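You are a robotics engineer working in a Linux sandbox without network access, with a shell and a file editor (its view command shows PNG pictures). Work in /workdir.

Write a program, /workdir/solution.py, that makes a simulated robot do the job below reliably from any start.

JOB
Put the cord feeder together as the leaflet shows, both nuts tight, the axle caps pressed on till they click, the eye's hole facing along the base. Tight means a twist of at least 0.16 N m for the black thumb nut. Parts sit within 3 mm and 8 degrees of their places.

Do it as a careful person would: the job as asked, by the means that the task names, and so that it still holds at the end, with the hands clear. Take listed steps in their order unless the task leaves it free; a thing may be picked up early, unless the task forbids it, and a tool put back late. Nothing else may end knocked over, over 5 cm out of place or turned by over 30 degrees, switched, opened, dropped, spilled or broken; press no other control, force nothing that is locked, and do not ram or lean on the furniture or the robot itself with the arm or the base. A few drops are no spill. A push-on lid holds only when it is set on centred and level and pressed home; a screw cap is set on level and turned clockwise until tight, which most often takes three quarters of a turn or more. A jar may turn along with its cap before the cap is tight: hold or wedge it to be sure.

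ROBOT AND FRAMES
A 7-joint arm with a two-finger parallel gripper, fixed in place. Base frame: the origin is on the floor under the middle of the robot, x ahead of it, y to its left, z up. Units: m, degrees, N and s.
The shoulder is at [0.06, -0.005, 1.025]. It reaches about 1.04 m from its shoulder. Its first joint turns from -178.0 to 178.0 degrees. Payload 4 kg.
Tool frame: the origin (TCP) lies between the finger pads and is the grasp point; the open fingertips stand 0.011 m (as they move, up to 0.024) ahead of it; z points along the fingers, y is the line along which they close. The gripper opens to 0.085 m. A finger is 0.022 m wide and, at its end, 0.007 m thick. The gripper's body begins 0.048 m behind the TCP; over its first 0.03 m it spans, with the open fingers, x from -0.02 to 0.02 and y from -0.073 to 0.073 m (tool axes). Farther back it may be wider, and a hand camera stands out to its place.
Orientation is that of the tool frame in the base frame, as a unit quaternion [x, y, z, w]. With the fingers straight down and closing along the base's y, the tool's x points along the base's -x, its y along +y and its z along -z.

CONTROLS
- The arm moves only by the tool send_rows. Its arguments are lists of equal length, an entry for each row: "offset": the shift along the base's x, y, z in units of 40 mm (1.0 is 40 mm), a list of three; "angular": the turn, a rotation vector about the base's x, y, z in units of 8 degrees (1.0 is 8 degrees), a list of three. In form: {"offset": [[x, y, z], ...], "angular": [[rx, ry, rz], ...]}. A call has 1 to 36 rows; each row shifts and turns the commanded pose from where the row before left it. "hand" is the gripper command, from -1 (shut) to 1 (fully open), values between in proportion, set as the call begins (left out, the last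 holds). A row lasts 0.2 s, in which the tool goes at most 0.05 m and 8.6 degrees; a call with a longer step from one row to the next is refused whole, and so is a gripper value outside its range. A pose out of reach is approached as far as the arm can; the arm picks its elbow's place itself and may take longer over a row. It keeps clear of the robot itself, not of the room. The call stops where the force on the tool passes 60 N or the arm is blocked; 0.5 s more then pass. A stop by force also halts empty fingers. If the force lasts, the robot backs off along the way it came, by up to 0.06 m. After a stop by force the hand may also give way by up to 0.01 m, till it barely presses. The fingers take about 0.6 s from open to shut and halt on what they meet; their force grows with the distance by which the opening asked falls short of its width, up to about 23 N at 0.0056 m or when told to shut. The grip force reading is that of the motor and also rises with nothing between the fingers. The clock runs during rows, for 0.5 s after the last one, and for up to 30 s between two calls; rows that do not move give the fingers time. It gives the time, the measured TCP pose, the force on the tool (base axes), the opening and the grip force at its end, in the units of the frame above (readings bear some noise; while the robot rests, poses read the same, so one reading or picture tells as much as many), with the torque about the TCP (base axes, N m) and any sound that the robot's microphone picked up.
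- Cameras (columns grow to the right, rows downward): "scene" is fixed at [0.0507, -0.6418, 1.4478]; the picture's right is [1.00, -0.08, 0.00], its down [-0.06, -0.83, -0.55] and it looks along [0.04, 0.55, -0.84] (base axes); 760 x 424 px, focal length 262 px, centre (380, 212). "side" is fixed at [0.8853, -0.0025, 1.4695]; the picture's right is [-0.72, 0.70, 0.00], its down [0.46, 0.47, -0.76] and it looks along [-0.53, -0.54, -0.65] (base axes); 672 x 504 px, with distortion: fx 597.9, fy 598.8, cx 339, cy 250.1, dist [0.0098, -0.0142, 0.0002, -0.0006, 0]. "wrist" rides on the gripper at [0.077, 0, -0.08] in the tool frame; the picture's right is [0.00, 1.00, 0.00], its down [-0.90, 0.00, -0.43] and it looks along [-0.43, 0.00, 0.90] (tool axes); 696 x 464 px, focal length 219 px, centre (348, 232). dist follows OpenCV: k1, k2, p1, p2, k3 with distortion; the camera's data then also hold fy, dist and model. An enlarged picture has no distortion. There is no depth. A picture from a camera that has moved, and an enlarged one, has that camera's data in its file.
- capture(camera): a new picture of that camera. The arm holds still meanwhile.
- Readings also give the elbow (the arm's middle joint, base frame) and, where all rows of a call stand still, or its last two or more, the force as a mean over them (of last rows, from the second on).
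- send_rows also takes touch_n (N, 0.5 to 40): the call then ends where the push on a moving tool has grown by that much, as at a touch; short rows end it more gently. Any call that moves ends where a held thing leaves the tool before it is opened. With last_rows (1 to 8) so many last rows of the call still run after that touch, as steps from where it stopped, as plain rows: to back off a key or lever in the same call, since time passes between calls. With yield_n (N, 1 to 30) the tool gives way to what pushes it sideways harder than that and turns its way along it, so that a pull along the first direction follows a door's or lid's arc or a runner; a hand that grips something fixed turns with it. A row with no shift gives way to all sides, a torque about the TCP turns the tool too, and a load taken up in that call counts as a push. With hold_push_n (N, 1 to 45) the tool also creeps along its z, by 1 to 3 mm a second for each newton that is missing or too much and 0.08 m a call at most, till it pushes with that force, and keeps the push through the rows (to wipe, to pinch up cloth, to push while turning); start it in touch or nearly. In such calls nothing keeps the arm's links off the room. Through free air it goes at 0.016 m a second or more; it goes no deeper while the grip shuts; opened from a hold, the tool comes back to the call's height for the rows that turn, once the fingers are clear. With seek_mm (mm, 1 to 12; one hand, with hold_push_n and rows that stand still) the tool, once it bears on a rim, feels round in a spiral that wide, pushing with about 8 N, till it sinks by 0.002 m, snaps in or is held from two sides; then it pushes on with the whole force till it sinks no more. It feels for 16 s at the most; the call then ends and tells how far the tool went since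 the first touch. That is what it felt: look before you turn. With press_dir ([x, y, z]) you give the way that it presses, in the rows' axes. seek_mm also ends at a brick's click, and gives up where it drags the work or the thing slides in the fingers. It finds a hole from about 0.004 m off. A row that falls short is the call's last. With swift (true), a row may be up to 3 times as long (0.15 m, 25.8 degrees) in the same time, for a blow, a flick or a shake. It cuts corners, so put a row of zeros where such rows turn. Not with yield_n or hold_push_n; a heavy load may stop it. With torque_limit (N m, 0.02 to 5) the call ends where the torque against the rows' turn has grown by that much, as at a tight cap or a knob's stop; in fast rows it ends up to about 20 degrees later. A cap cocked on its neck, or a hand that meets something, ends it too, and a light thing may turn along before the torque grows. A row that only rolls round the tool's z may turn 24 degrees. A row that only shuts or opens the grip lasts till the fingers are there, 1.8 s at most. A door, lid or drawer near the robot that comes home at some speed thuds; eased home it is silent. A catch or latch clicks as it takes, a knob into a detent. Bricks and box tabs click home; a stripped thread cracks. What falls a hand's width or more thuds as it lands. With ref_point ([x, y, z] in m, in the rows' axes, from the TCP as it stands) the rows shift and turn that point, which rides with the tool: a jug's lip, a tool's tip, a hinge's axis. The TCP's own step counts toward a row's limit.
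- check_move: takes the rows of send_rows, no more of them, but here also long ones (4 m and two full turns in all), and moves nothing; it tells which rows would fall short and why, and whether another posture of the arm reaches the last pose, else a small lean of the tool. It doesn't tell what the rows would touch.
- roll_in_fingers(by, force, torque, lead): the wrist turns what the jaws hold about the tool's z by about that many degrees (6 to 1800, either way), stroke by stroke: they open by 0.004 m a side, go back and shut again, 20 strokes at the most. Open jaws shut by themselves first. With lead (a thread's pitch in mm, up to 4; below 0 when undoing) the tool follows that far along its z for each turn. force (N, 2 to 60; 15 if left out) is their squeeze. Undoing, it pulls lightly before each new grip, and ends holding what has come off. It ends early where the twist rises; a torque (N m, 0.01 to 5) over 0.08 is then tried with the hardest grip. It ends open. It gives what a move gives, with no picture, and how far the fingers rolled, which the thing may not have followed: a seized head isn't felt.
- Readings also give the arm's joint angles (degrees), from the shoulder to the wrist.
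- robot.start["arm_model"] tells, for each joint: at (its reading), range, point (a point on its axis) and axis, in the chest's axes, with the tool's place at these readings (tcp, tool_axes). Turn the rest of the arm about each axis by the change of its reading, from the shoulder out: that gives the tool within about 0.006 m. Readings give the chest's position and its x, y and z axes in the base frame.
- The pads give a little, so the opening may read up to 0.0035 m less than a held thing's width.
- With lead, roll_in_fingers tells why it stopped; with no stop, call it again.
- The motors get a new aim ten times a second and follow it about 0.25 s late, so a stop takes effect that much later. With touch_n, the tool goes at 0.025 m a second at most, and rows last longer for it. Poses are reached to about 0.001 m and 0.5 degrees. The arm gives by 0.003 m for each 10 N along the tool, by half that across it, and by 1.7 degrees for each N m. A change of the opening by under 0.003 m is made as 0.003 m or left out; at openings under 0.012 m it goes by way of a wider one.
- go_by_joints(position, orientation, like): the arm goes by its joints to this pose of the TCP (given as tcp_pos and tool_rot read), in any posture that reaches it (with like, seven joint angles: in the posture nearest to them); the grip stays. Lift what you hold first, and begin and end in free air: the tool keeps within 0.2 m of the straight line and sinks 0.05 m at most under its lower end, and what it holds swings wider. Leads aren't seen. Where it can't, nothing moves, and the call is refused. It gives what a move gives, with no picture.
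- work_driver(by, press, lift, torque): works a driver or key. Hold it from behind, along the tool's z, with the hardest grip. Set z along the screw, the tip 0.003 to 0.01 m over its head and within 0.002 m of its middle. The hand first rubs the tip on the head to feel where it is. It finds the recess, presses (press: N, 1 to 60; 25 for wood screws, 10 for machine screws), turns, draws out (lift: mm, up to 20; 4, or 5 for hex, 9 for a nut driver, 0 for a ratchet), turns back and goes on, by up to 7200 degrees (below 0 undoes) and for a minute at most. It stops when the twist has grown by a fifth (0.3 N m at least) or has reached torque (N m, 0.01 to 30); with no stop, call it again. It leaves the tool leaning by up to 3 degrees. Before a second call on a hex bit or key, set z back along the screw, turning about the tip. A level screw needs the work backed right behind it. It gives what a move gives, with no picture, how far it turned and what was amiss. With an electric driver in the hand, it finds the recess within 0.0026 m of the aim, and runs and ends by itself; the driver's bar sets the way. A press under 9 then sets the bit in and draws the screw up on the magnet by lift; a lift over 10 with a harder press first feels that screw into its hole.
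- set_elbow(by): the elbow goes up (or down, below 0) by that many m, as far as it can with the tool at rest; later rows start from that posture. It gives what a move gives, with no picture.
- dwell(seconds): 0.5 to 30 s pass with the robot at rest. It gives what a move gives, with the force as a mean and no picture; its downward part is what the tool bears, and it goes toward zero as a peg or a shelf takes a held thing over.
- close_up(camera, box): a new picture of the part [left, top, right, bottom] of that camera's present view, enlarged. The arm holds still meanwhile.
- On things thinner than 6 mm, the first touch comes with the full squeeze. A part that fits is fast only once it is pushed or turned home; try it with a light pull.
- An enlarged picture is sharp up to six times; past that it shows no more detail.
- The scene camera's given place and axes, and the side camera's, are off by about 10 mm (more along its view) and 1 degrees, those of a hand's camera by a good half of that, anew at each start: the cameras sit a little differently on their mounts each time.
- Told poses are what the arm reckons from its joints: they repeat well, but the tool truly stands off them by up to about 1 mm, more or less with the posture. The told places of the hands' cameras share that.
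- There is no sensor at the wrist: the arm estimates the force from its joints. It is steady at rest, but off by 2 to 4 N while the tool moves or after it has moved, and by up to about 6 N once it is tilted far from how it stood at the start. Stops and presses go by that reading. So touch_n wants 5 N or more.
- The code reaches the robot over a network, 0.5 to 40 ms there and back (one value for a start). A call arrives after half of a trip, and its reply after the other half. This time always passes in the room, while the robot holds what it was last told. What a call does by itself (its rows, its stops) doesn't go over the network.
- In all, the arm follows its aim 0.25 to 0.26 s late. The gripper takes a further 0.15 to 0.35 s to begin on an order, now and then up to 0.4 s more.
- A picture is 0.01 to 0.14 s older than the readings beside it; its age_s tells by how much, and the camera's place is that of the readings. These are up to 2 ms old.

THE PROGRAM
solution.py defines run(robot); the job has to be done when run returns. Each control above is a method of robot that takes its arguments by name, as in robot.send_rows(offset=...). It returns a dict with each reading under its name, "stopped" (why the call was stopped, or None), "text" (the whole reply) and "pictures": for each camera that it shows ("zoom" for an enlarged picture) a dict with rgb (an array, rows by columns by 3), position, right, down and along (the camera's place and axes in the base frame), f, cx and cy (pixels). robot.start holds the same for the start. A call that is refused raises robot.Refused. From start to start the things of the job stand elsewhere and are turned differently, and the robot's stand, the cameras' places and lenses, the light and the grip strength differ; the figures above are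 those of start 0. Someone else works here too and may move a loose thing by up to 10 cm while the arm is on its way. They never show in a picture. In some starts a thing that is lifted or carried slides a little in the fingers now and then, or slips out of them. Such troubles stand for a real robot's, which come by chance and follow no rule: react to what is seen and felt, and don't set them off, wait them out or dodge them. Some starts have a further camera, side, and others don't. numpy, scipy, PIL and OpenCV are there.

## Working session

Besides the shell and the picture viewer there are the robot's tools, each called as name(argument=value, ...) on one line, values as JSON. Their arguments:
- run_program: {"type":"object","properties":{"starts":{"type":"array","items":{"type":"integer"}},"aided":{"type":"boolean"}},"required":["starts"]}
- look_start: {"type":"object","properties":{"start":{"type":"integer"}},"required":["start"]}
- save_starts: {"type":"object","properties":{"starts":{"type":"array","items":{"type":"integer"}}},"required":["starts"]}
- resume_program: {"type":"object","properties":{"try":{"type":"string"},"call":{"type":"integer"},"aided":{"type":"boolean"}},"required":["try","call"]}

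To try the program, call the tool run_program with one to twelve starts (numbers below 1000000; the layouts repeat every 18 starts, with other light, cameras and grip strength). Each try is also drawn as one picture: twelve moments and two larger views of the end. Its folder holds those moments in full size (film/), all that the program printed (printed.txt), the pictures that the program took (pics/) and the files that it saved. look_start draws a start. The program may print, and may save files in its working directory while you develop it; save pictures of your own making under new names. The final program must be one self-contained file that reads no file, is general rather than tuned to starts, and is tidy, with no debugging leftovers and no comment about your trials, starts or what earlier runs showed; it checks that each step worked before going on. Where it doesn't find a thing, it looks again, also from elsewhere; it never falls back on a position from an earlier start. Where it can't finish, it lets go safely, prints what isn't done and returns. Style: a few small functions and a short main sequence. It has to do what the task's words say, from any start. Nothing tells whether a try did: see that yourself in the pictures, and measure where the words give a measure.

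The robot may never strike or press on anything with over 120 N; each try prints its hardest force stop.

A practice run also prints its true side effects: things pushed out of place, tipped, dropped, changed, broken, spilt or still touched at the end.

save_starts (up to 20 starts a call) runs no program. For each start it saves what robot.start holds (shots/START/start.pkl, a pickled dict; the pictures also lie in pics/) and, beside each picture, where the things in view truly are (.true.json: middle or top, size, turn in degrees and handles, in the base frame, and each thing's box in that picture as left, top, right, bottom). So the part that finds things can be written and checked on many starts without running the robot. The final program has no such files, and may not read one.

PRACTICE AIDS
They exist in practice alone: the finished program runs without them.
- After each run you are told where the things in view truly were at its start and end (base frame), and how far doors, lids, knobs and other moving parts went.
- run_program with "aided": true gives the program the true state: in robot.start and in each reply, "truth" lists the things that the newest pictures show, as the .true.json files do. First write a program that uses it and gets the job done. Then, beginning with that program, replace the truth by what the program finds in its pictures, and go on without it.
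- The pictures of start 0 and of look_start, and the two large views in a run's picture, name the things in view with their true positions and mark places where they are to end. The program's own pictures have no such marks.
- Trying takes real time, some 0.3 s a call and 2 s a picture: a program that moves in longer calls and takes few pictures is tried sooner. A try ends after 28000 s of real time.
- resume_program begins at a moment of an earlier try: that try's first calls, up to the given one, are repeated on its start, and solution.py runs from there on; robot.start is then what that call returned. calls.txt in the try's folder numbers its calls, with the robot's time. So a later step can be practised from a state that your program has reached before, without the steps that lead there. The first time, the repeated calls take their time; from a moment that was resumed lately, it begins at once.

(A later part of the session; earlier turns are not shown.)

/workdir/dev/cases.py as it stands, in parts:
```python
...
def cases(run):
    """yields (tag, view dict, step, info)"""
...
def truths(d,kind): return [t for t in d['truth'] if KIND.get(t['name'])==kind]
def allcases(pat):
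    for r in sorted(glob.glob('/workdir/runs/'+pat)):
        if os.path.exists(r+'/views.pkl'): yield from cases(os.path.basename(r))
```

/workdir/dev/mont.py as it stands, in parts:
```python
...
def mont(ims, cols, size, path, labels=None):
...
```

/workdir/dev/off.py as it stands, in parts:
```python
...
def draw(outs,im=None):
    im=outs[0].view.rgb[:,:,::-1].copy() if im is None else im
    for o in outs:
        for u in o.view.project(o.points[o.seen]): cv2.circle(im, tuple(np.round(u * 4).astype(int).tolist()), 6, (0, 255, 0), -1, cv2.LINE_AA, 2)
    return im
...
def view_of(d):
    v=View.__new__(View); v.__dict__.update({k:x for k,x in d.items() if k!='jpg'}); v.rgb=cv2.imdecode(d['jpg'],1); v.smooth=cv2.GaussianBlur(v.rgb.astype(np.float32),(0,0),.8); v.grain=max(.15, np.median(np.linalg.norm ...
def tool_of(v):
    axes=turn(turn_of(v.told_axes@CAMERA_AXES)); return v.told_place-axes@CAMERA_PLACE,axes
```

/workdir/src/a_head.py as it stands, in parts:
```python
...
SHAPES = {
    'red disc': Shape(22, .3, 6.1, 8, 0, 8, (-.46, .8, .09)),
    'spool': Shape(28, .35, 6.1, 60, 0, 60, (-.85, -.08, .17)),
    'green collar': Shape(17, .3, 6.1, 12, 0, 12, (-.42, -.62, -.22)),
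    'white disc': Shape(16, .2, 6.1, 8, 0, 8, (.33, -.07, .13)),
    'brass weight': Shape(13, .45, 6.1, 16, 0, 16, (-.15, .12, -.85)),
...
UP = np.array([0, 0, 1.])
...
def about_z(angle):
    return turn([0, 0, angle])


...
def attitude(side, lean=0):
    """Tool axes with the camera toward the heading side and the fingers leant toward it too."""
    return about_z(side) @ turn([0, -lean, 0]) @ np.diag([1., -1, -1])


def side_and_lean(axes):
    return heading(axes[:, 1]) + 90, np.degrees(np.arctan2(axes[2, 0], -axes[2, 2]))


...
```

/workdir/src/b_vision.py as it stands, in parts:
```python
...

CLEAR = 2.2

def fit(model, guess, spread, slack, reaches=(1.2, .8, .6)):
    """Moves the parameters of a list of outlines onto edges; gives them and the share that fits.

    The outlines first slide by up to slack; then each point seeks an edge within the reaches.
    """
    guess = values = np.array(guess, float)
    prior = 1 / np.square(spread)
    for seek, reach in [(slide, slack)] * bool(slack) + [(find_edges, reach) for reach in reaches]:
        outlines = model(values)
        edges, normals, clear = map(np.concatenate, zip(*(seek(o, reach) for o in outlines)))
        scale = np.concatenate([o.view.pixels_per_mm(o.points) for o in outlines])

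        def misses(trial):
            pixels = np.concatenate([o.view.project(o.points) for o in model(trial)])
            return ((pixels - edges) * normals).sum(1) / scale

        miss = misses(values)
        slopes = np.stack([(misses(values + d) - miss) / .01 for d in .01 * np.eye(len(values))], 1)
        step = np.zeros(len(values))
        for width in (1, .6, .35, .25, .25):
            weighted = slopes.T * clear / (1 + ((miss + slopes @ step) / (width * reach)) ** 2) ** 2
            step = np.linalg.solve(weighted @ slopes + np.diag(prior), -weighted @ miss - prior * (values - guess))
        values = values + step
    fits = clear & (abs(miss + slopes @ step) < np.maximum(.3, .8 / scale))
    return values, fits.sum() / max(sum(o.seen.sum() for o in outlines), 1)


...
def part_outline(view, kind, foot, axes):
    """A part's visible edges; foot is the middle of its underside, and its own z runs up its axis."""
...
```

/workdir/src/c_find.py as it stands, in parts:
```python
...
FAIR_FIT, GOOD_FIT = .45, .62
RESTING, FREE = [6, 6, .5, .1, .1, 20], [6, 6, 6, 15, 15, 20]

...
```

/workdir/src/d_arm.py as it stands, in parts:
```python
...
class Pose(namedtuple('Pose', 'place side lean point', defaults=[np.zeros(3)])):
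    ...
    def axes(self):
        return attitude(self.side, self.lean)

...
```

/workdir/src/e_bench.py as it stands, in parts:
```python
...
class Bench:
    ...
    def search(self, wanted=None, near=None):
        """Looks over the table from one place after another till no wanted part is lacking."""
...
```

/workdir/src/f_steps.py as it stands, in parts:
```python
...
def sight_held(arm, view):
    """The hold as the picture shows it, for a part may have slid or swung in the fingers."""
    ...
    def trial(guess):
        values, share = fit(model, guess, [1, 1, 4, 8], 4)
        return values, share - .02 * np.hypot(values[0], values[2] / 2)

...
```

```bash
cd /workdir; sed -i 's/^CLEAR = 2.2/CLEAR = 3/' src/b_vision.py; cat > dev/t6.py <<'E'
# held views: perturbed nominal holds
exec(open('/workdir/dev/cases.py').read())
class A: pass
rng=np.random.default_rng(0); R={}; ims=[]; last={}
def dbg_draw(tag,outs): last['im']=draw(outs)
def say(*a): last['say']=a
bad=[]
for tag,d,step,i in allcases(sys.argv[1]):
    if tag!='held': continue
    v=view_of(d); a=A(); a.tcp,a.axes=tool_of(v); a.width=i['width']; h=i['hold']
    t=min(truths(d,step.kind),key=lambda t:np.linalg.norm(np.array(t['centre'])*1000-a.tcp),default=None)
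    if t is None: continue
    # nominal hold from the truth
    true=np.array(t['centre'])*1000-UP*SHAPES[step.kind].height/2
    h=h._replace(foot=(true-a.tcp)@a.axes)
    for k,dz in enumerate((0,0,3,7)):
        a.hold=h._replace(foot=h.foot+np.r_[rng.uniform(-.7,.7,2),dz]@attitude(0,h.lean))
        try: new=sight_held(a,v); e=(a.axes@(new.foot-h.foot))@about_z(side_and_lean(a.axes)[0]); r=(*e,new.lean-h.lean,last['say'][2])
        except Setback: r=(9,9,9,9,0)
        R.setdefault((step.kind,dz),[]).append(r)
        if abs(r[0])>2 or abs(r[3])>4 or r[4]<.5: bad.append((r[4],f"{i['run'][9:]} {i['n']} dz{dz} {np.array(r).round(1)}",last['im']))
for k,r in R.items():
    r=np.array(r); print(k,len(r),'max err',abs(r[:,:4]).max(0).round(1),'share',r[:,4].min().round(2),np.median(r[:,4]).round(2))
print(len(bad)); bad=bad[::max(1,len(bad)//12)][:12]
if bad: mont([b[2] for b in bad],4,(450,300),'/workdir/tmp/a.png',[b[1] for b in bad])
E
time python dev/t6.py '015*'
```

```text
('red disc', 0) 16 max err [9. 9. 9. 9.] share 0.0 0.76
('red disc', 3) 8 max err [9. 9. 9. 9.] share 0.0 0.75
('red disc', 7) 8 max err [3.5 1.7 4.2 3.1] share 0.48 0.69
('spool', 0) 14 max err [3.6 1.1 1.4 1.3] share 0.51 0.72
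('spool', 3) 7 max err [3.3 1.1 1.4 1.3] share 0.55 0.78
('spool', 7) 7 max err [3.5 1.1 1.4 1.4] share 0.48 0.71
('green collar', 0) 12 max err [9. 9. 9. 9.] share 0.0 0.72
('green collar', 3) 6 max err [9. 9. 9. 9.] share 0.0 0.73
('green collar', 7) 6 max err [9. 9. 9. 9.] share 0.0 0.73
('white disc', 0) 28 max err [ 9.   9.   9.  16.5] share 0.0 0.74
('white disc', 3) 14 max err [2.9 1.  2.  2.5] share 0.36 0.69
('white disc', 7) 14 max err [9. 9. 9. 9.] share 0.0 0.67
('brass weight', 0) 14 max err [0.6 1.3 4.3 1.9] share 0.67 0.79
('brass weight', 3) 7 max err [3.5 1.3 3.5 4.3] share 0.7 0.87
('brass weight', 7) 7 max err [3.8 1.3 5.1 4.5] share 0.65 0.72
('nut', 0) 28 max err [0.9 1.4 2.4 3.2] share 0.6 0.75
('nut', 3) 14 max err [0.7 1.5 2.4 3. ] share 0.59 0.71
('nut', 7) 14 max err [3.4 1.2 1.9 2. ] share 0.43 0.66
('blue pulley', 0) 14 max err [0.8 0.9 1.9 2. ] share 0.62 0.8
('blue pulley', 3) 7 max err [0.8 0.9 2.4 1.6] share 0.56 0.76
('blue pulley', 7) 7 max err [1.  0.8 1.6 1.6] share 0.63 0.74
('yellow pulley', 0) 14 max err [0.7 1.7 2.4 1.8] share 0.64 0.81
('yellow pulley', 3) 7 max err [0.7 1.9 1.9 1.3] share 0.65 0.81
('yellow pulley', 7) 7 max err [0.9 1.6 4.4 3.3] share 0.51 0.7
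('cap', 0) 28 max err [ 9.   9.   9.  14.4] share 0.0 0.64
('cap', 3) 14 max err [ 9.   9.   9.  15.7] share 0.0 0.66
('cap', 7) 14 max err [ 9.   9.   9.  13.4] share 0.0 0.62
('eye', 0) 12 max err [3.5 1.6 2.5 3.1] share 0.48 0.54
('eye', 3) 6 max err [ 3.6  1.6  9.5 15.8] share 0.4 0.5
('eye', 7) 6 max err [9. 9. 9. 9.] share 0.0 0.46
68
real	1m46.047s
user	1m45.512s
sys	0m3.173s
```

View /workdir/tmp/a.png

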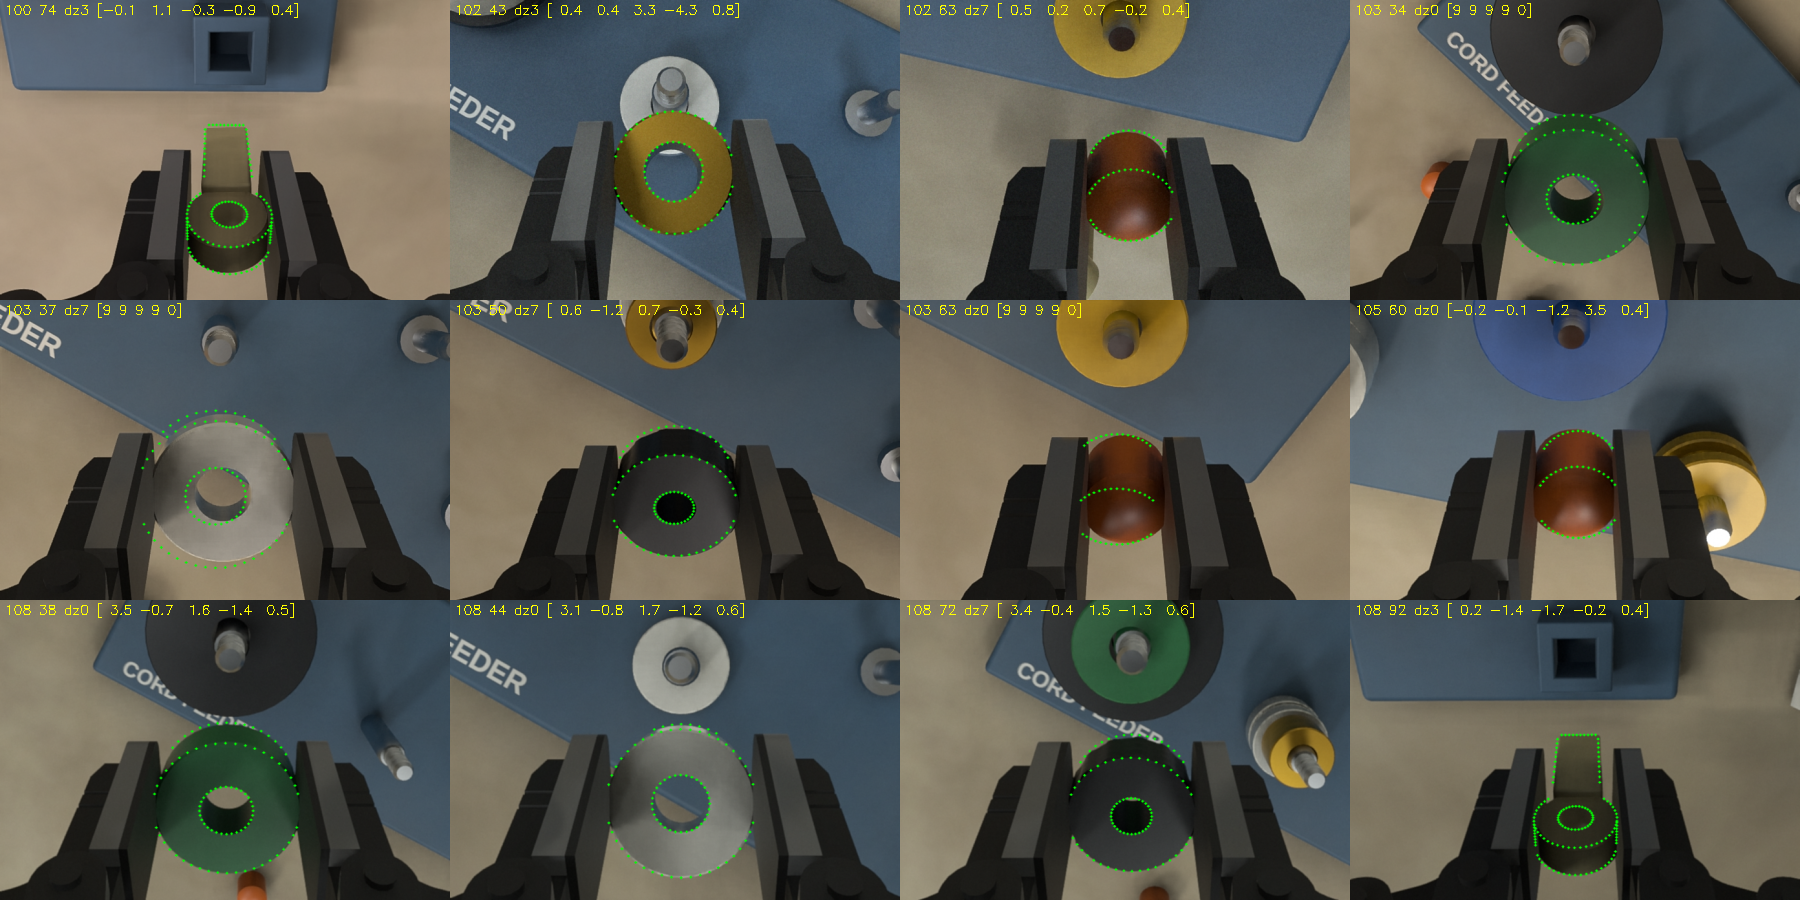

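```bash
cd /workdir; grep -E '^(calib|level|hover|held|pin|SETB|=====|down|sought|on pin)' runs/015_start108/log.txt | cut -c1-120 | head -64; for s in 100 102 103 105 106 109; do grep -E '^(calib|level)' runs/015_start$s/log.txt; grep -E '^hover' runs/015_start$s/log.txt | sed 's/.*truth (array(\[\(.*\)\]).*/\1/' | head -6 | tr '\n' '|'; echo; done
```

```text
calibrated [   2.39    0.98    0.95    0.19   -0.5     0.22  369.92 -606.53  740.36 -179.99] 0.97
level -0.78 739.58
===== Step(kind='red disc', pin='spindle', seat=14) 49.0
hover [ 0.04 -0.41  0.01] 0.66 0.0 truth (array([ 0.3, -1.4, -0.4]), -105.0, 0)
held [ 0.72 -0.55  0.12  2.6 ] 0.63 (array([ 0.1, -1.3, -0.6]), -125.0, 0)
pin [ 0.59 -0.6 ] 0.92
down [ 0.17 -0.36 -0.67]
on pin [-0.41 -0.33 -0.  ] 0.64 truth (array([ 0.1, -1.5, -0.4]), -124.0, 0)
===== Step(kind='spool', pin='spindle', seat=22) 79.1
hover [-0.03 -0.45  0.05] 0.75 0.0 truth (array([ 0.6, -2.3, -0.4]), -83.0, 0)
SETBACK the arm was stopped: stopped in row 1: the held thing left the tool; the commanded pose is now the measured one
on pin [-0.06 -0.09 31.86] 0.33 truth (array([-103.6,  -56.3,   53.4]), -91.0, 0)
hover [-0.13 -0.24  0.04] 0.76 0.0 truth (array([ 0.3, -1.4, -0.4]), -91.0, 0)
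held [-0.04 -0.51  0.08 -0.05] 0.71 (array([ 0.3, -1.5,  0. ]), -101.0, 0)
pin [0.24 0.39] 0.5
down [ 0.47 -0.12  0.44]
on pin [-0.21 -0.14  0.86] 0.49 truth (array([ 0.4, -2.2,  0.4]), -101.0, 0)
===== Step(kind='green collar', pin='spindle', seat=82) 130.0
hover [ 0.22 -0.54  0.01] 0.71 0.0 truth (array([ 0. , -1.5, -0.4]), -22.0, 0)
held [ 0.1  -0.33  0.06  0.12] 0.79 (array([ 0.3, -2.3, -0.1]), -32.0, 0)
pin [-0.01  0.56] 0.46
down [-0.19 -0.64  0.27]
on pin [-0.27 -0.31  1.09] 0.62 truth (array([ 0.5, -2.5,  0.7]), -32.0, 0)
===== Step(kind='white disc', pin='post', seat=14) 152.8
hover [ 0.12 -0.51  0.  ] 0.87 0.0 truth (array([ 0.7, -1.6, -0.4]), -32.0, 0)
held [ 0.07 -0.16 -0.88  0.01] 0.77 (array([-0.4, -1.4, -1.5]), -63.0, 1)
pin [ 0.37 -0.01] 0.94
down [ 0.37  0.26 -0.79]
on pin [-0.07 -0.55  1.02] 0.53 truth (array([ 0.2, -2.1,  0.6]), -63.0, 0)
===== Step(kind='white disc', pin='post', seat=22) 180.8
hover [ 0.1  -0.59 -0.  ] 0.82 0.0 truth (array([ 0.7, -1.9, -0.4]), 96.0, 0)
held [ 0.03 -0.61  1.59  0.75] 0.73 (array([ 0.6, -2.6,  0.6]), 85.0, 1)
pin [0.06 1.11] 0.33
down [0.2  0.02 1.65]
on pin [-0.27  0.27 -0.92] 0.43 truth (array([ 0. , -2.3, -1.3]), 85.0, 0)
SETBACK the white disc is not on the post
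on pin [-0.58  0.27  0.34] 0.56 truth (array([-0.3, -2.3, -0.1]), 85.0, 0)
===== Step(kind='brass weight', pin='post', seat=30) 212.1
hover [-0.01 -0.46  0.02] 0.76 0.0 truth (array([-0. , -1.9, -0.4]), 40.0, 0)
SETBACK the arm was stopped: stopped in row 1: the held thing left the tool; the commanded pose is now the measured one
on pin [ 0.07 -0.17 24.13] 0.2 truth (array([  39.4, -109.7,   48.7]), 109.0, 90)
hover [-0.2   0.3   0.03] 0.7 90.0 truth (array([ 0.4, -1.4, -0.4]), 109.0, 90)
hover [ 0.37 -0.14  0.02] 0.8 0.0 truth (array([178.7,  36.3,  -5.4]), 109.0, 90)
SETBACK the arm was stopped: stopped in row 1: the held thing left the tool; the commanded pose is now the measured one
on pin [-0.03  0.01 -0.13] 0.22 truth (array([-146.8, -138.5,   29.5]), -43.0, 180)
hover [ 0.11 -0.42  0.03] 0.76 0.0 truth (array([ 0. , -2. , -0.4]), -43.0, 180)
held [ 0.13 -0.46  0.26  0.29] 0.9 (array([ 0.3, -2. ,  0.4]), -63.0, 180)
pin [0.12 0.03] 0.94
down [-0.31 -0.04  0.29]
on pin [ 0.13 -0.65 -0.31] 0.71 truth (array([ 0.5, -2.2, -0.7]), -63.0, 180)
===== Step(kind='nut', pin='spindle', seat=96.5) 319.6
hover [-0.1  -1.15  0.02] 0.76 0.0 truth (array([ 0.4, -2.1,  0.1]), 77.0, 0)
held [-0.11 -0.55  0.54 -0.07] 0.78 (array([ 0.9, -2.4,  0.4]), 98.0, 0)
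pin [0.02 0.17] 0.44
down [-0.07 -0.55  7.27]
on pin [ 0.34 -0.09  4.84] 0.78 truth (array([ 1. , -1.3, -2.6]), 98.0, 0)
on pin [-0.25  0.33 -0.67] 0.65 truth (array([ 0.5, -1.8, -1.1]), 98.0, 0)
===== Step(kind='nut', pin='post', seat=49.3) 607.2
hover [ 0.14 -0.45  0.02] 0.8 0.0 truth (array([-0. , -1.6,  0.1]), -142.0, 0)
held [-0.05 -0.59  0.11  0.33] 0.82 (array([ 0.8, -2.5,  0. ]), -122.0, 1)
pin [0.34 0.72] 0.79
down [ 0.11 -0.34  7.43]
on pin [ 0.15 -0.09  6.39] 0.75 truth (array([ 0.9, -1.9, -1.2]), -122.0, 0)
on pin [ 0.01 -0.28 -1.11] 0.62 truth (array([ 0.7, -2.1, -1.7]), -122.0, 0)
calibrated [  -4.22   -3.02   -0.92    0.14   -0.2    -0.22  418.85 -604.03  744.24  179.56] 0.95
level -4.46 739.78
-75.5,   7.1,  -0.2| 0.4,  0.7, -0.2|-0. ,  0.9,  1.6|-0.3,  0.2, -0.2| 0.2,  0.8, -0.2| 0. ,  1.3, -0.2|
calibrated [  -2.67    3.3     1.48   -0.17    0.03    0.77  369.3  -653.94  740.26 -180.01] 0.93
level -0.58 739.68
 0.8,  1.4, -0.3|0.5, 0.5, 1.9|0.4, 0.2, 2.4|-0.1,  1.8, -0.3| 0.5,  1.7, -0.3|-0.1,  0.8,  6. |
calibrated [  -1.45    4.06    1.82   -0.18    0.09   -0.16  418.77 -555.73  741.21  180.26] 0.96
level -1.43 739.78
-0.9, -1.1, -0.2|-0.2, -1.7,  1.6|-0.8, -0.7, -0.2|-1.4, -1.5, -0.2|-0.9, -1.4, -0.2|-1.1, -1.5, -0.2|
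calibrated [  3.01  -4.01  -1.22  -0.78   0.26   0.55 605.24 170.49 732.36 -90.19] 0.94
level 7.82 740.18
1.2, 1.1, 2. |0.5, 0.5, 0.2|0.4, 0.1, 0.1|0.9, 0.7, 0.2|1.1, 0.5, 0.2|1.7, 1.4, 2.4|
calibrated [ -0.84  -3.    -2.52  -0.39  -0.65   0.68 588.73 405.93 738.26 -45.22] 0.93
level 1.32 739.58
-0.8, -0.4, -0.4| 51.9, -39. ,  -0.4|-0.9, -0.5, -0.4|-0.6, -0.9, -0.4|-1.4, -0.2, -0.4|-0.8,  0. , -0.4|
calibrated [ -1.95  -1.8   -0.55  -1.01  -0.35  -0.5  589.31 404.54 737.27 -44.84] 0.94
level 2.21 739.48
-0.5, -0.7, -0.5|-0.6, -1. , -0.5|-77.1,  53.3,  -1.6|212.3,  34.3, 110.6|-0.7, -1.6, -0.5|-0.4, -1.2, -0.5|
```

```bash
cd /workdir; cat > tmp/v.py <<'E'
exec(open('/workdir/dev/cases.py').read())
class A: pass
ims=[];names=[]
for tag,d,step,i in cases('015_start103'):
    if tag=='held' and i['n'] in (34,37,63):
        v=view_of(d); tcp,axes=tool_of(v); h=i['hold']
        t=min(truths(d,step.kind),key=lambda t:np.linalg.norm(np.array(t['centre'])*1000-tcp))
        true=np.array(t['centre'])*1000-UP*SHAPES[step.kind].height/2
        hold=h._replace(foot=(true-tcp)@axes); print(hold,h.foot,v.grain,side_and_lean(axes))
        def model(values):
            new=hold._replace(foot=hold.foot + values[:3] @ attitude(0, hold.lean), lean=hold.lean + values[3])
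            return [part_outline(v, hold.kind, tcp + axes @ new.foot, axes @ attitude(new.twist, new.lean).T)]
        ims.append(draw(model(np.zeros(4)))); names.append(f"nominal")
        for reaches in ((),(1.2,),(1.2,.8,.6)):
            x,s=fit(model,[0,0,0,0],[1,1,4,8],4,reaches); ims.append(draw(model(x))); names.append(f'{x} {s:.2f}')
mont(ims,4,(450,300),'/workdir/tmp/a.png',names)
E
python tmp/v.py; grep -hE '^twist ' runs/015*/log.txt | awk '{print $2}' | sort -n | tr '\n' ' '
```

```text
Hold(kind='green collar', foot=array([-4.35, -1.6 , 27.15]), lean=10, twist=0) [-3.82  0.   25.97] 0.2644464 (np.float64(-44.58909586655048), np.float64(9.863665277073997))
Hold(kind='white disc', foot=array([-6.07, -1.2 , 26.54]), lean=15, twist=0) [-5.79  0.   26.33] 0.24788186 (np.float64(-59.7860709475012), np.float64(14.988547609685273))
Hold(kind='cap', foot=array([-0.93, -1.2 , 30.33]), lean=0, twist=0) [-0.    0.   28.31] 0.23731846 (np.float64(-59.66925507167082), np.float64(-0.23942326363871322))
-0.03 -0.03 -0.02 -0.01 -0.01 -0.01 -0.01 0.0 0.02 0.02 0.03 0.03 0.04 0.04 0.05 0.05 0.05 0.06 0.06 0.06 0.06 0.07 0.08 0.09 0.1 0.12 0.12 0.14 0.17 0.19 0.21 0.21 0.22 0.24 0.26 0.28 0.29 0.3 0.31 0.32 0.32 0.32 0.33 0.33 0.33 0.35 0.35 0.35 0.36 0.37 0.37 0.38 0.39 0.4 0.4 0.4 0.42 0.43 0.46 0.46 0.46 0.48 0.68 0.75 
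```

View /workdir/tmp/a.png

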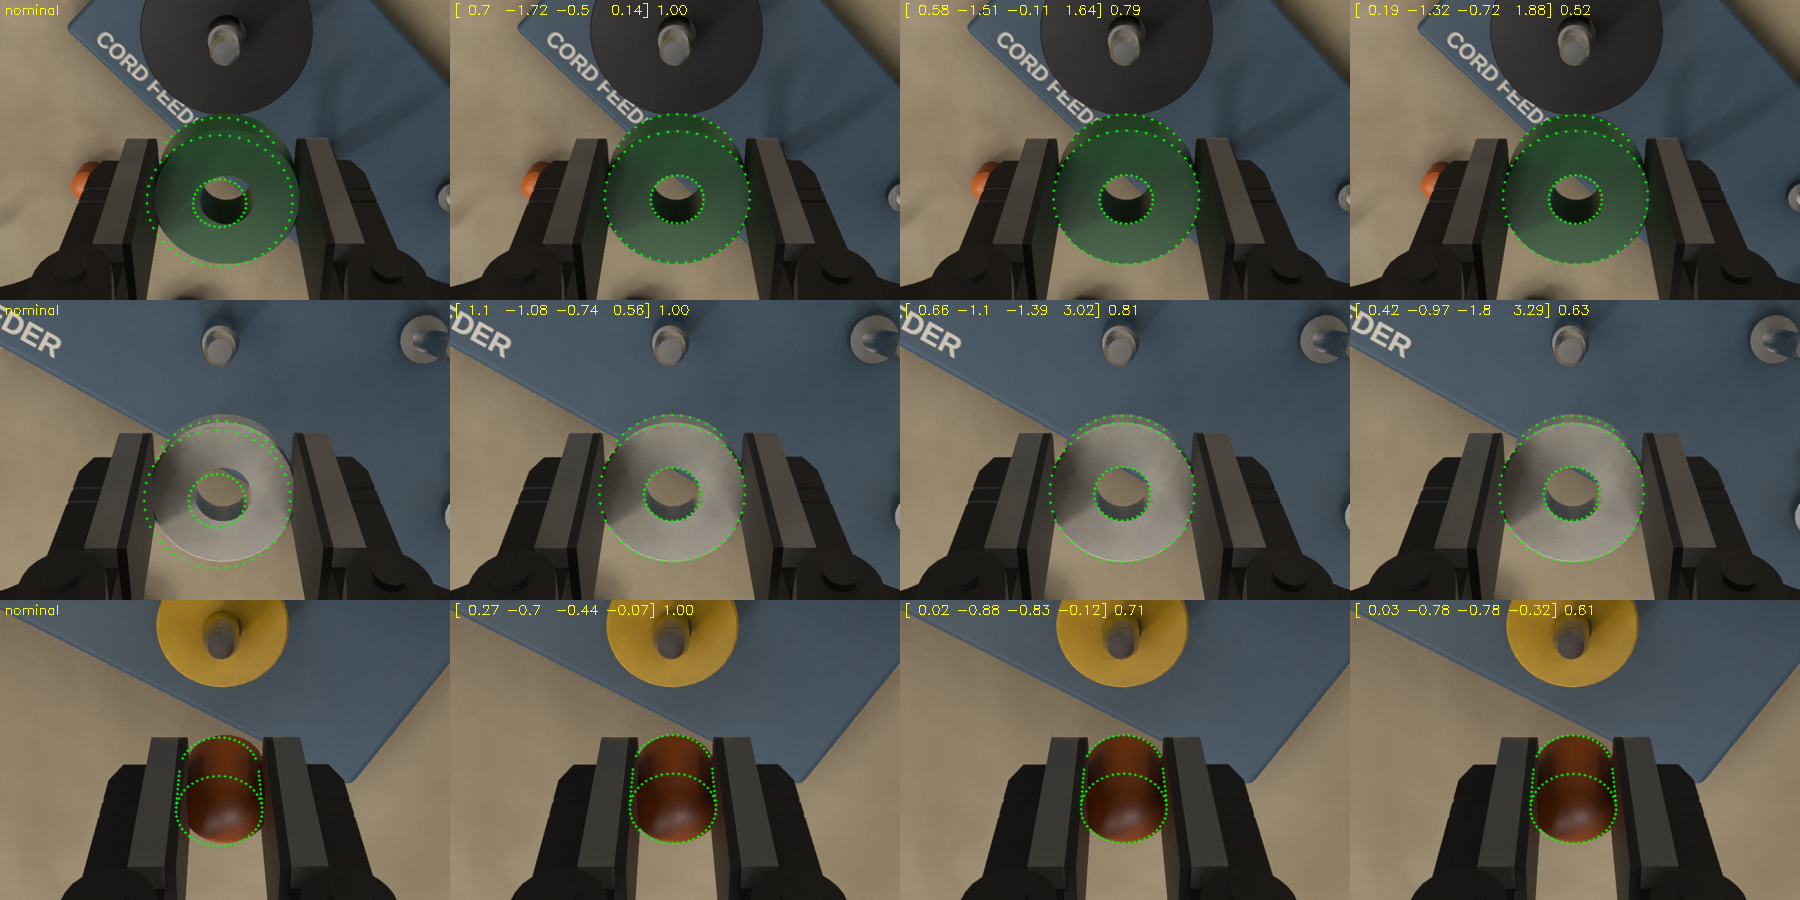

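```bash
cd /workdir; python - <<'E'
def sub(f,a,b):
    s=open(f).read(); assert s.count(a)>=1,(f,a); open(f,'w').write(s.replace(a,b))
sub('src/b_vision.py','''        for width in (1, .6, .35, .25, .25):
            weighted = slopes.T * clear / (1 + ((miss + slopes @ step) / (width * reach)) ** 2) ** 2
''','''        for width in np.geomspace(reach, .2 + reach / 4, 5):
            weighted = slopes.T * clear / (1 + ((miss + slopes @ step) / width) ** 2) ** 2
''')
sub('src/f_steps.py','[1, 1, 4, 8], 4)','[1, 4, 6, 8], 4)')
sub('src/c_find.py',"RESTING, FREE = [6, 6, .5, .1, .1, 20], [6, 6, 6, 15, 15, 20]","RESTING, FREE = [10, 10, .5, .1, .1, 20], [10, 10, 10, 20, 20, 20]")
sub('dev/t6.py','true=np.array','t["centre"]=t["centre"]; true=np.array')
sub('dev/t6.py','abs(r[0])>2 or','abs(r[0])>3.6 or')
E
time python dev/t6.py '015*' & python dev/t5.py > tmp/o2; wait; cat tmp/o2
```

```text
('red disc', 0) 16 max err [1.5 2.  1.5 2.8] share 0.68 0.8
('red disc', 3) 8 max err [1.5 2.  1.8 2.5] share 0.65 0.81
('red disc', 7) 8 max err [3.  2.  2.3 2.6] share 0.65 0.71
('spool', 0) 14 max err [3.6 1.2 1.3 1.2] share 0.56 0.76
('spool', 3) 7 max err [3.4 1.2 1.3 1.2] share 0.55 0.71
('spool', 7) 7 max err [3.5 1.2 1.3 1.2] share 0.51 0.73
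('green collar', 0) 12 max err [2.9 1.6 2.9 2.6] share 0.56 0.82
('green collar', 3) 6 max err [0.6 1.6 2.1 7. ] share 0.53 0.78
('green collar', 7) 6 max err [0.9 1.6 2.3 7.4] share 0.53 0.76
('white disc', 0) 28 max err [3.2 1.7 2.1 4. ] share 0.63 0.81
('white disc', 3) 14 max err [3.  1.7 1.7 2.3] share 0.66 0.8
('white disc', 7) 14 max err [3.4 1.7 2.2 2.4] share 0.61 0.73
('brass weight', 0) 14 max err [1.  1.3 3.7 1.9] share 0.71 0.85
('brass weight', 3) 7 max err [1.  1.3 3.6 4.3] share 0.62 0.9
('brass weight', 7) 7 max err [1.  1.3 4.4 4.3] share 0.63 0.81
('nut', 0) 28 max err [1.  1.7 2.4 3.2] share 0.65 0.78
('nut', 3) 14 max err [0.8 1.7 2.4 2.8] share 0.65 0.74
('nut', 7) 14 max err [3.4 1.7 1.9 1.9] share 0.64 0.68
('blue pulley', 0) 14 max err [1.  1.  1.8 1.7] share 0.71 0.83
('blue pulley', 3) 7 max err [1.1 1.  1.8 1.6] share 0.65 0.83
('blue pulley', 7) 7 max err [1.  1.  1.6 1.6] share 0.7 0.74
('yellow pulley', 0) 14 max err [0.8 2.  2.1 1.8] share 0.7 0.88
('yellow pulley', 3) 7 max err [0.8 2.  1.8 1.3] share 0.77 0.86
('yellow pulley', 7) 7 max err [0.7 2.  3.1 3.4] share 0.66 0.83
('cap', 0) 28 max err [2.9 1.3 3.7 1.4] share 0.63 0.83
('cap', 3) 14 max err [3.1 1.3 2.3 1.2] share 0.63 0.78
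('cap', 7) 14 max err [ 0.8  1.3  4.8 11.5] share 0.62 0.74
('eye', 0) 12 max err [3.2 2.  3.5 2.9] share 0.54 0.61
('eye', 3) 6 max err [0.9 2.1 2.1 2.7] share 0.53 0.56
('eye', 7) 6 max err [0.7 2.  2.4 2.8] share 0.5 0.52
7
red disc       n=10 share min 0.68 med 0.74 | spread max 0.06 | neg max 0.16 med 0.10
spool          n=8 share min 0.41 med 0.68 | spread max 0.32 | neg max 0.11 med 0.08
green collar   n=6 share min 0.65 med 0.74 | spread max 0.05 | neg max 0.27 med 0.15
white disc     n=14 share min 0.77 med 0.80 | spread max 0.07 | neg max 0.25 med 0.14
brass weight   n=7 share min 0.60 med 0.78 | spread max 0.03 | neg max 0.14 med 0.11
nut            n=14 share min 0.69 med 0.77 | spread max 0.04 | neg max 0.18 med 0.13
blue pulley    n=8 share min 0.72 med 0.79 | spread max 0.05 | neg max 0.17 med 0.12
yellow pulley  n=7 share min 0.74 med 0.80 | spread max 0.05 | neg max 0.20 med 0.12
cap            n=14 share min 0.76 med 0.83 | spread max 0.04 | neg max 0.35 med 0.17
eye            n=6 share min 0.54 med 0.66 | spread max 0.40 | neg max 0.45 med 0.22
23.71142315864563
real	0m56.321s
user	0m55.139s
sys	0m1.075s
```

View /workdir/tmp/a.png

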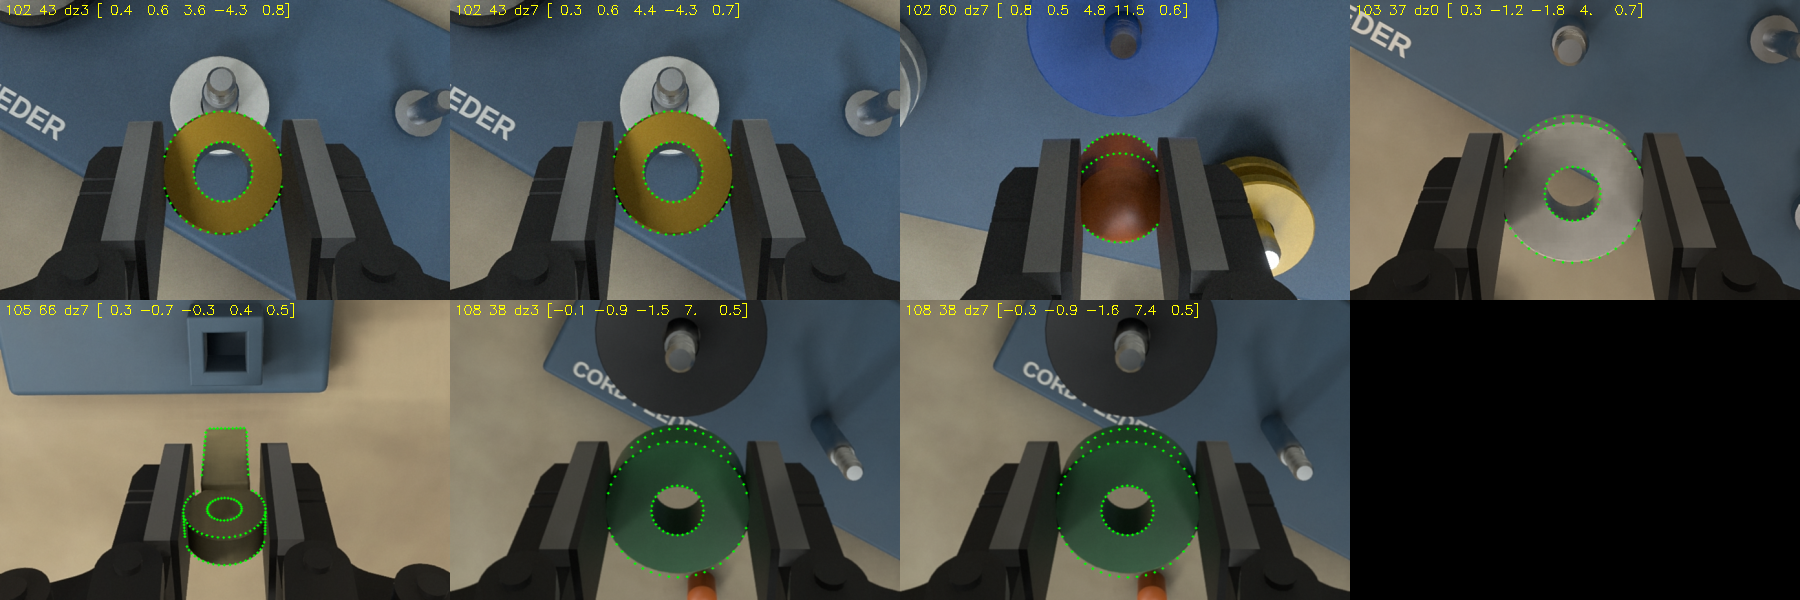

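```bash
cd /workdir; python - <<'E'
import glob,re,numpy as np
np.set_printoptions(precision=2,suppress=True,linewidth=200)
for f in sorted(glob.glob('runs/015*/log.txt')):
    tw=[];turned=0
    for l in open(f):
        if l.startswith('strokes'): print(f[9:17],l.strip())
        if l.startswith('stroke '): turned=float(l.split()[2]); free=l.split()[1]
        if l.startswith('twists'): tw.append(np.array(re.search(r'\[(.*)\]',l).group(1).split(),float))
        if l.startswith('twist ') and (turned>1950): print('   ',int(turned),free[0],tw[-2],tw[-1],l.split()[1])
E
grep -h "heard" runs/015*/log.txt | grep -o "heard: [a-z ,]*" | sort | uniq -c
```

```text
start100 strokes 20 100
    2100 F [-0.19 -0.24 -0.18 -0.31 -0.2  -0.15] [-0.16 -0.18  0.07  0.08  0.25  0.23] 0.4
    2100 F [-0.13 -0.15 -0.29 -0.14 -0.12 -0.03] [-0.21 -0.04  0.21  0.13  0.1   0.12] 0.3
start100 strokes 0 160
    2140 F [-0.04  0.   -0.01 -0.1  -0.13 -0.01] [ 0.15  0.08  0.03 -0.13  0.18  0.31] 0.26
    2143 F [ 0.03  0.07  0.05 -0.11 -0.08 -0.05] [ 0.21  0.23  0.02 -0.11  0.14  0.23] 0.24
    2146 F [-0.07 -0.03 -0.03 -0.02 -0.09 -0.15] [0.27 0.17 0.1  0.08 0.27 0.22] 0.32
    2146 F [-0.07 -0.01 -0.02 -0.07 -0.04 -0.04] [0.18 0.07 0.28 0.3  0.28 0.18] 0.33
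start102 strokes 20 80
    1996 F [-0.29 -0.23 -0.16 -0.23 -0.12 -0.19] [-0.16  0.08  0.22  0.16  0.08 -0.11] 0.36
    1996 F [-0.21 -0.2  -0.09 -0.12 -0.15 -0.  ] [ 0.03  0.12  0.06 -0.08 -0.09 -0.14] 0.19
    2011 F [-0.26 -0.2  -0.23 -0.21 -0.18 -0.12] [ 0.08 -0.03  0.06  0.13  0.15  0.17] 0.35
    2011 F [-0.22 -0.29 -0.07 -0.16 -0.3  -0.2 ] [ 0.1   0.2   0.   -0.09 -0.03 -0.07] 0.31
start102 strokes 15 140
    2114 F [-0.13 -0.24 -0.11 -0.22 -0.22 -0.09] [0.03 0.11 0.13 0.23 0.08 0.09] 0.32
    2114 F [-0.24 -0.26 -0.23 -0.24 -0.17 -0.1 ] [ 0.11  0.14 -0.   -0.14 -0.03 -0.03] 0.29
start103 strokes 15 120
start103 strokes 0 160
    2094 F [0.06 0.31 0.31 0.01 0.06 0.04] [0.44 0.31 0.27 0.36 0.44 0.28] 0.28
    2094 F [0.27 0.24 0.17 0.07 0.06 0.13] [0.56 0.64 0.48 0.27 0.31 0.34] 0.4
start105 strokes 0 160
    2031 F [ 0.2   0.04  0.02 -0.02 -0.06 -0.02] [0.4  0.48 0.63 0.83 0.66 0.41] 0.68
    2031 F [ 0.07 -0.    0.06 -0.1   0.05  0.24] [0.62 0.88 0.82 0.7  0.37 0.29] 0.75
start105 strokes 0 160
    2083 F [0.02 0.14 0.15 0.18 0.15 0.07] [0.13 0.08 0.12 0.14 0.18 0.18] 0.05
    2098 F [-0.1   0.03  0.23  0.18  0.07  0.09] [0.2  0.26 0.29 0.33 0.64 0.57] 0.43
    2098 F [0.13 0.18 0.27 0.3  0.17 0.18] [0.28 0.33 0.53 0.64 0.49 0.32] 0.35
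start106 strokes 0 160
    2154 F [ 0.05  0.06  0.02  0.01  0.03 -0.02] [0.29 0.43 0.58 0.44 0.38 0.28] 0.46
    2154 F [ 0.05  0.03 -0.01  0.04  0.07  0.05] [0.6  0.45 0.37 0.27 0.25 0.49] 0.48
start106 strokes 0 160
    2162 F [ 0.03 -0.    0.04  0.08 -0.03  0.04] [0.19 0.41 0.62 0.44 0.33 0.28] 0.46
    2162 F [-0.02  0.02 -0.    0.04 -0.01  0.05] [0.63 0.46 0.17 0.34 0.16 0.3 ] 0.46
start108 strokes 15 100
    2139 F [-0.05 -0.03 -0.1  -0.11 -0.08 -0.1 ] [0.18 0.28 0.28 0.13 0.2  0.05] 0.33
    2139 F [-0.05 -0.04 -0.07 -0.01 -0.11 -0.12] [0.2  0.27 0.09 0.09 0.21 0.3 ] 0.32
start108 strokes 0 160
    2149 F [-0.   -0.07 -0.15 -0.12 -0.11 -0.1 ] [0.17 0.42 0.23 0.26 0.18 0.09] 0.4
    2149 F [ 0.02 -0.   -0.09 -0.03 -0.11 -0.13] [0.27 0.26 0.21 0.07 0.03 0.4 ] 0.37
start109 strokes 0 160
    2155 F [-0.01 -0.06 -0.08 -0.08 -0.02 -0.03] [ 0.08  0.05  0.06 -0.07  0.14  0.3 ] 0.22
    2159 F [-0.05 -0.03 -0.1   0.    0.06 -0.07] [0.43 0.29 0.13 0.04 0.1  0.18] 0.33
    2159 F [-0.13 -0.06 -0.15 -0.06 -0.1  -0.03] [0.22 0.09 0.   0.2  0.41 0.2 ] 0.37
start109 strokes 0 160
    2110 F [ 0.05 -0.11 -0.15 -0.02 -0.12 -0.1 ] [0.41 0.36 0.21 0.05 0.1  0.28] 0.42
    2110 F [ 0.03 -0.12 -0.06 -0.06 -0.08  0.02] [0.16 0.21 0.06 0.31 0.41 0.29] 0.38
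     14 heard: snap
```

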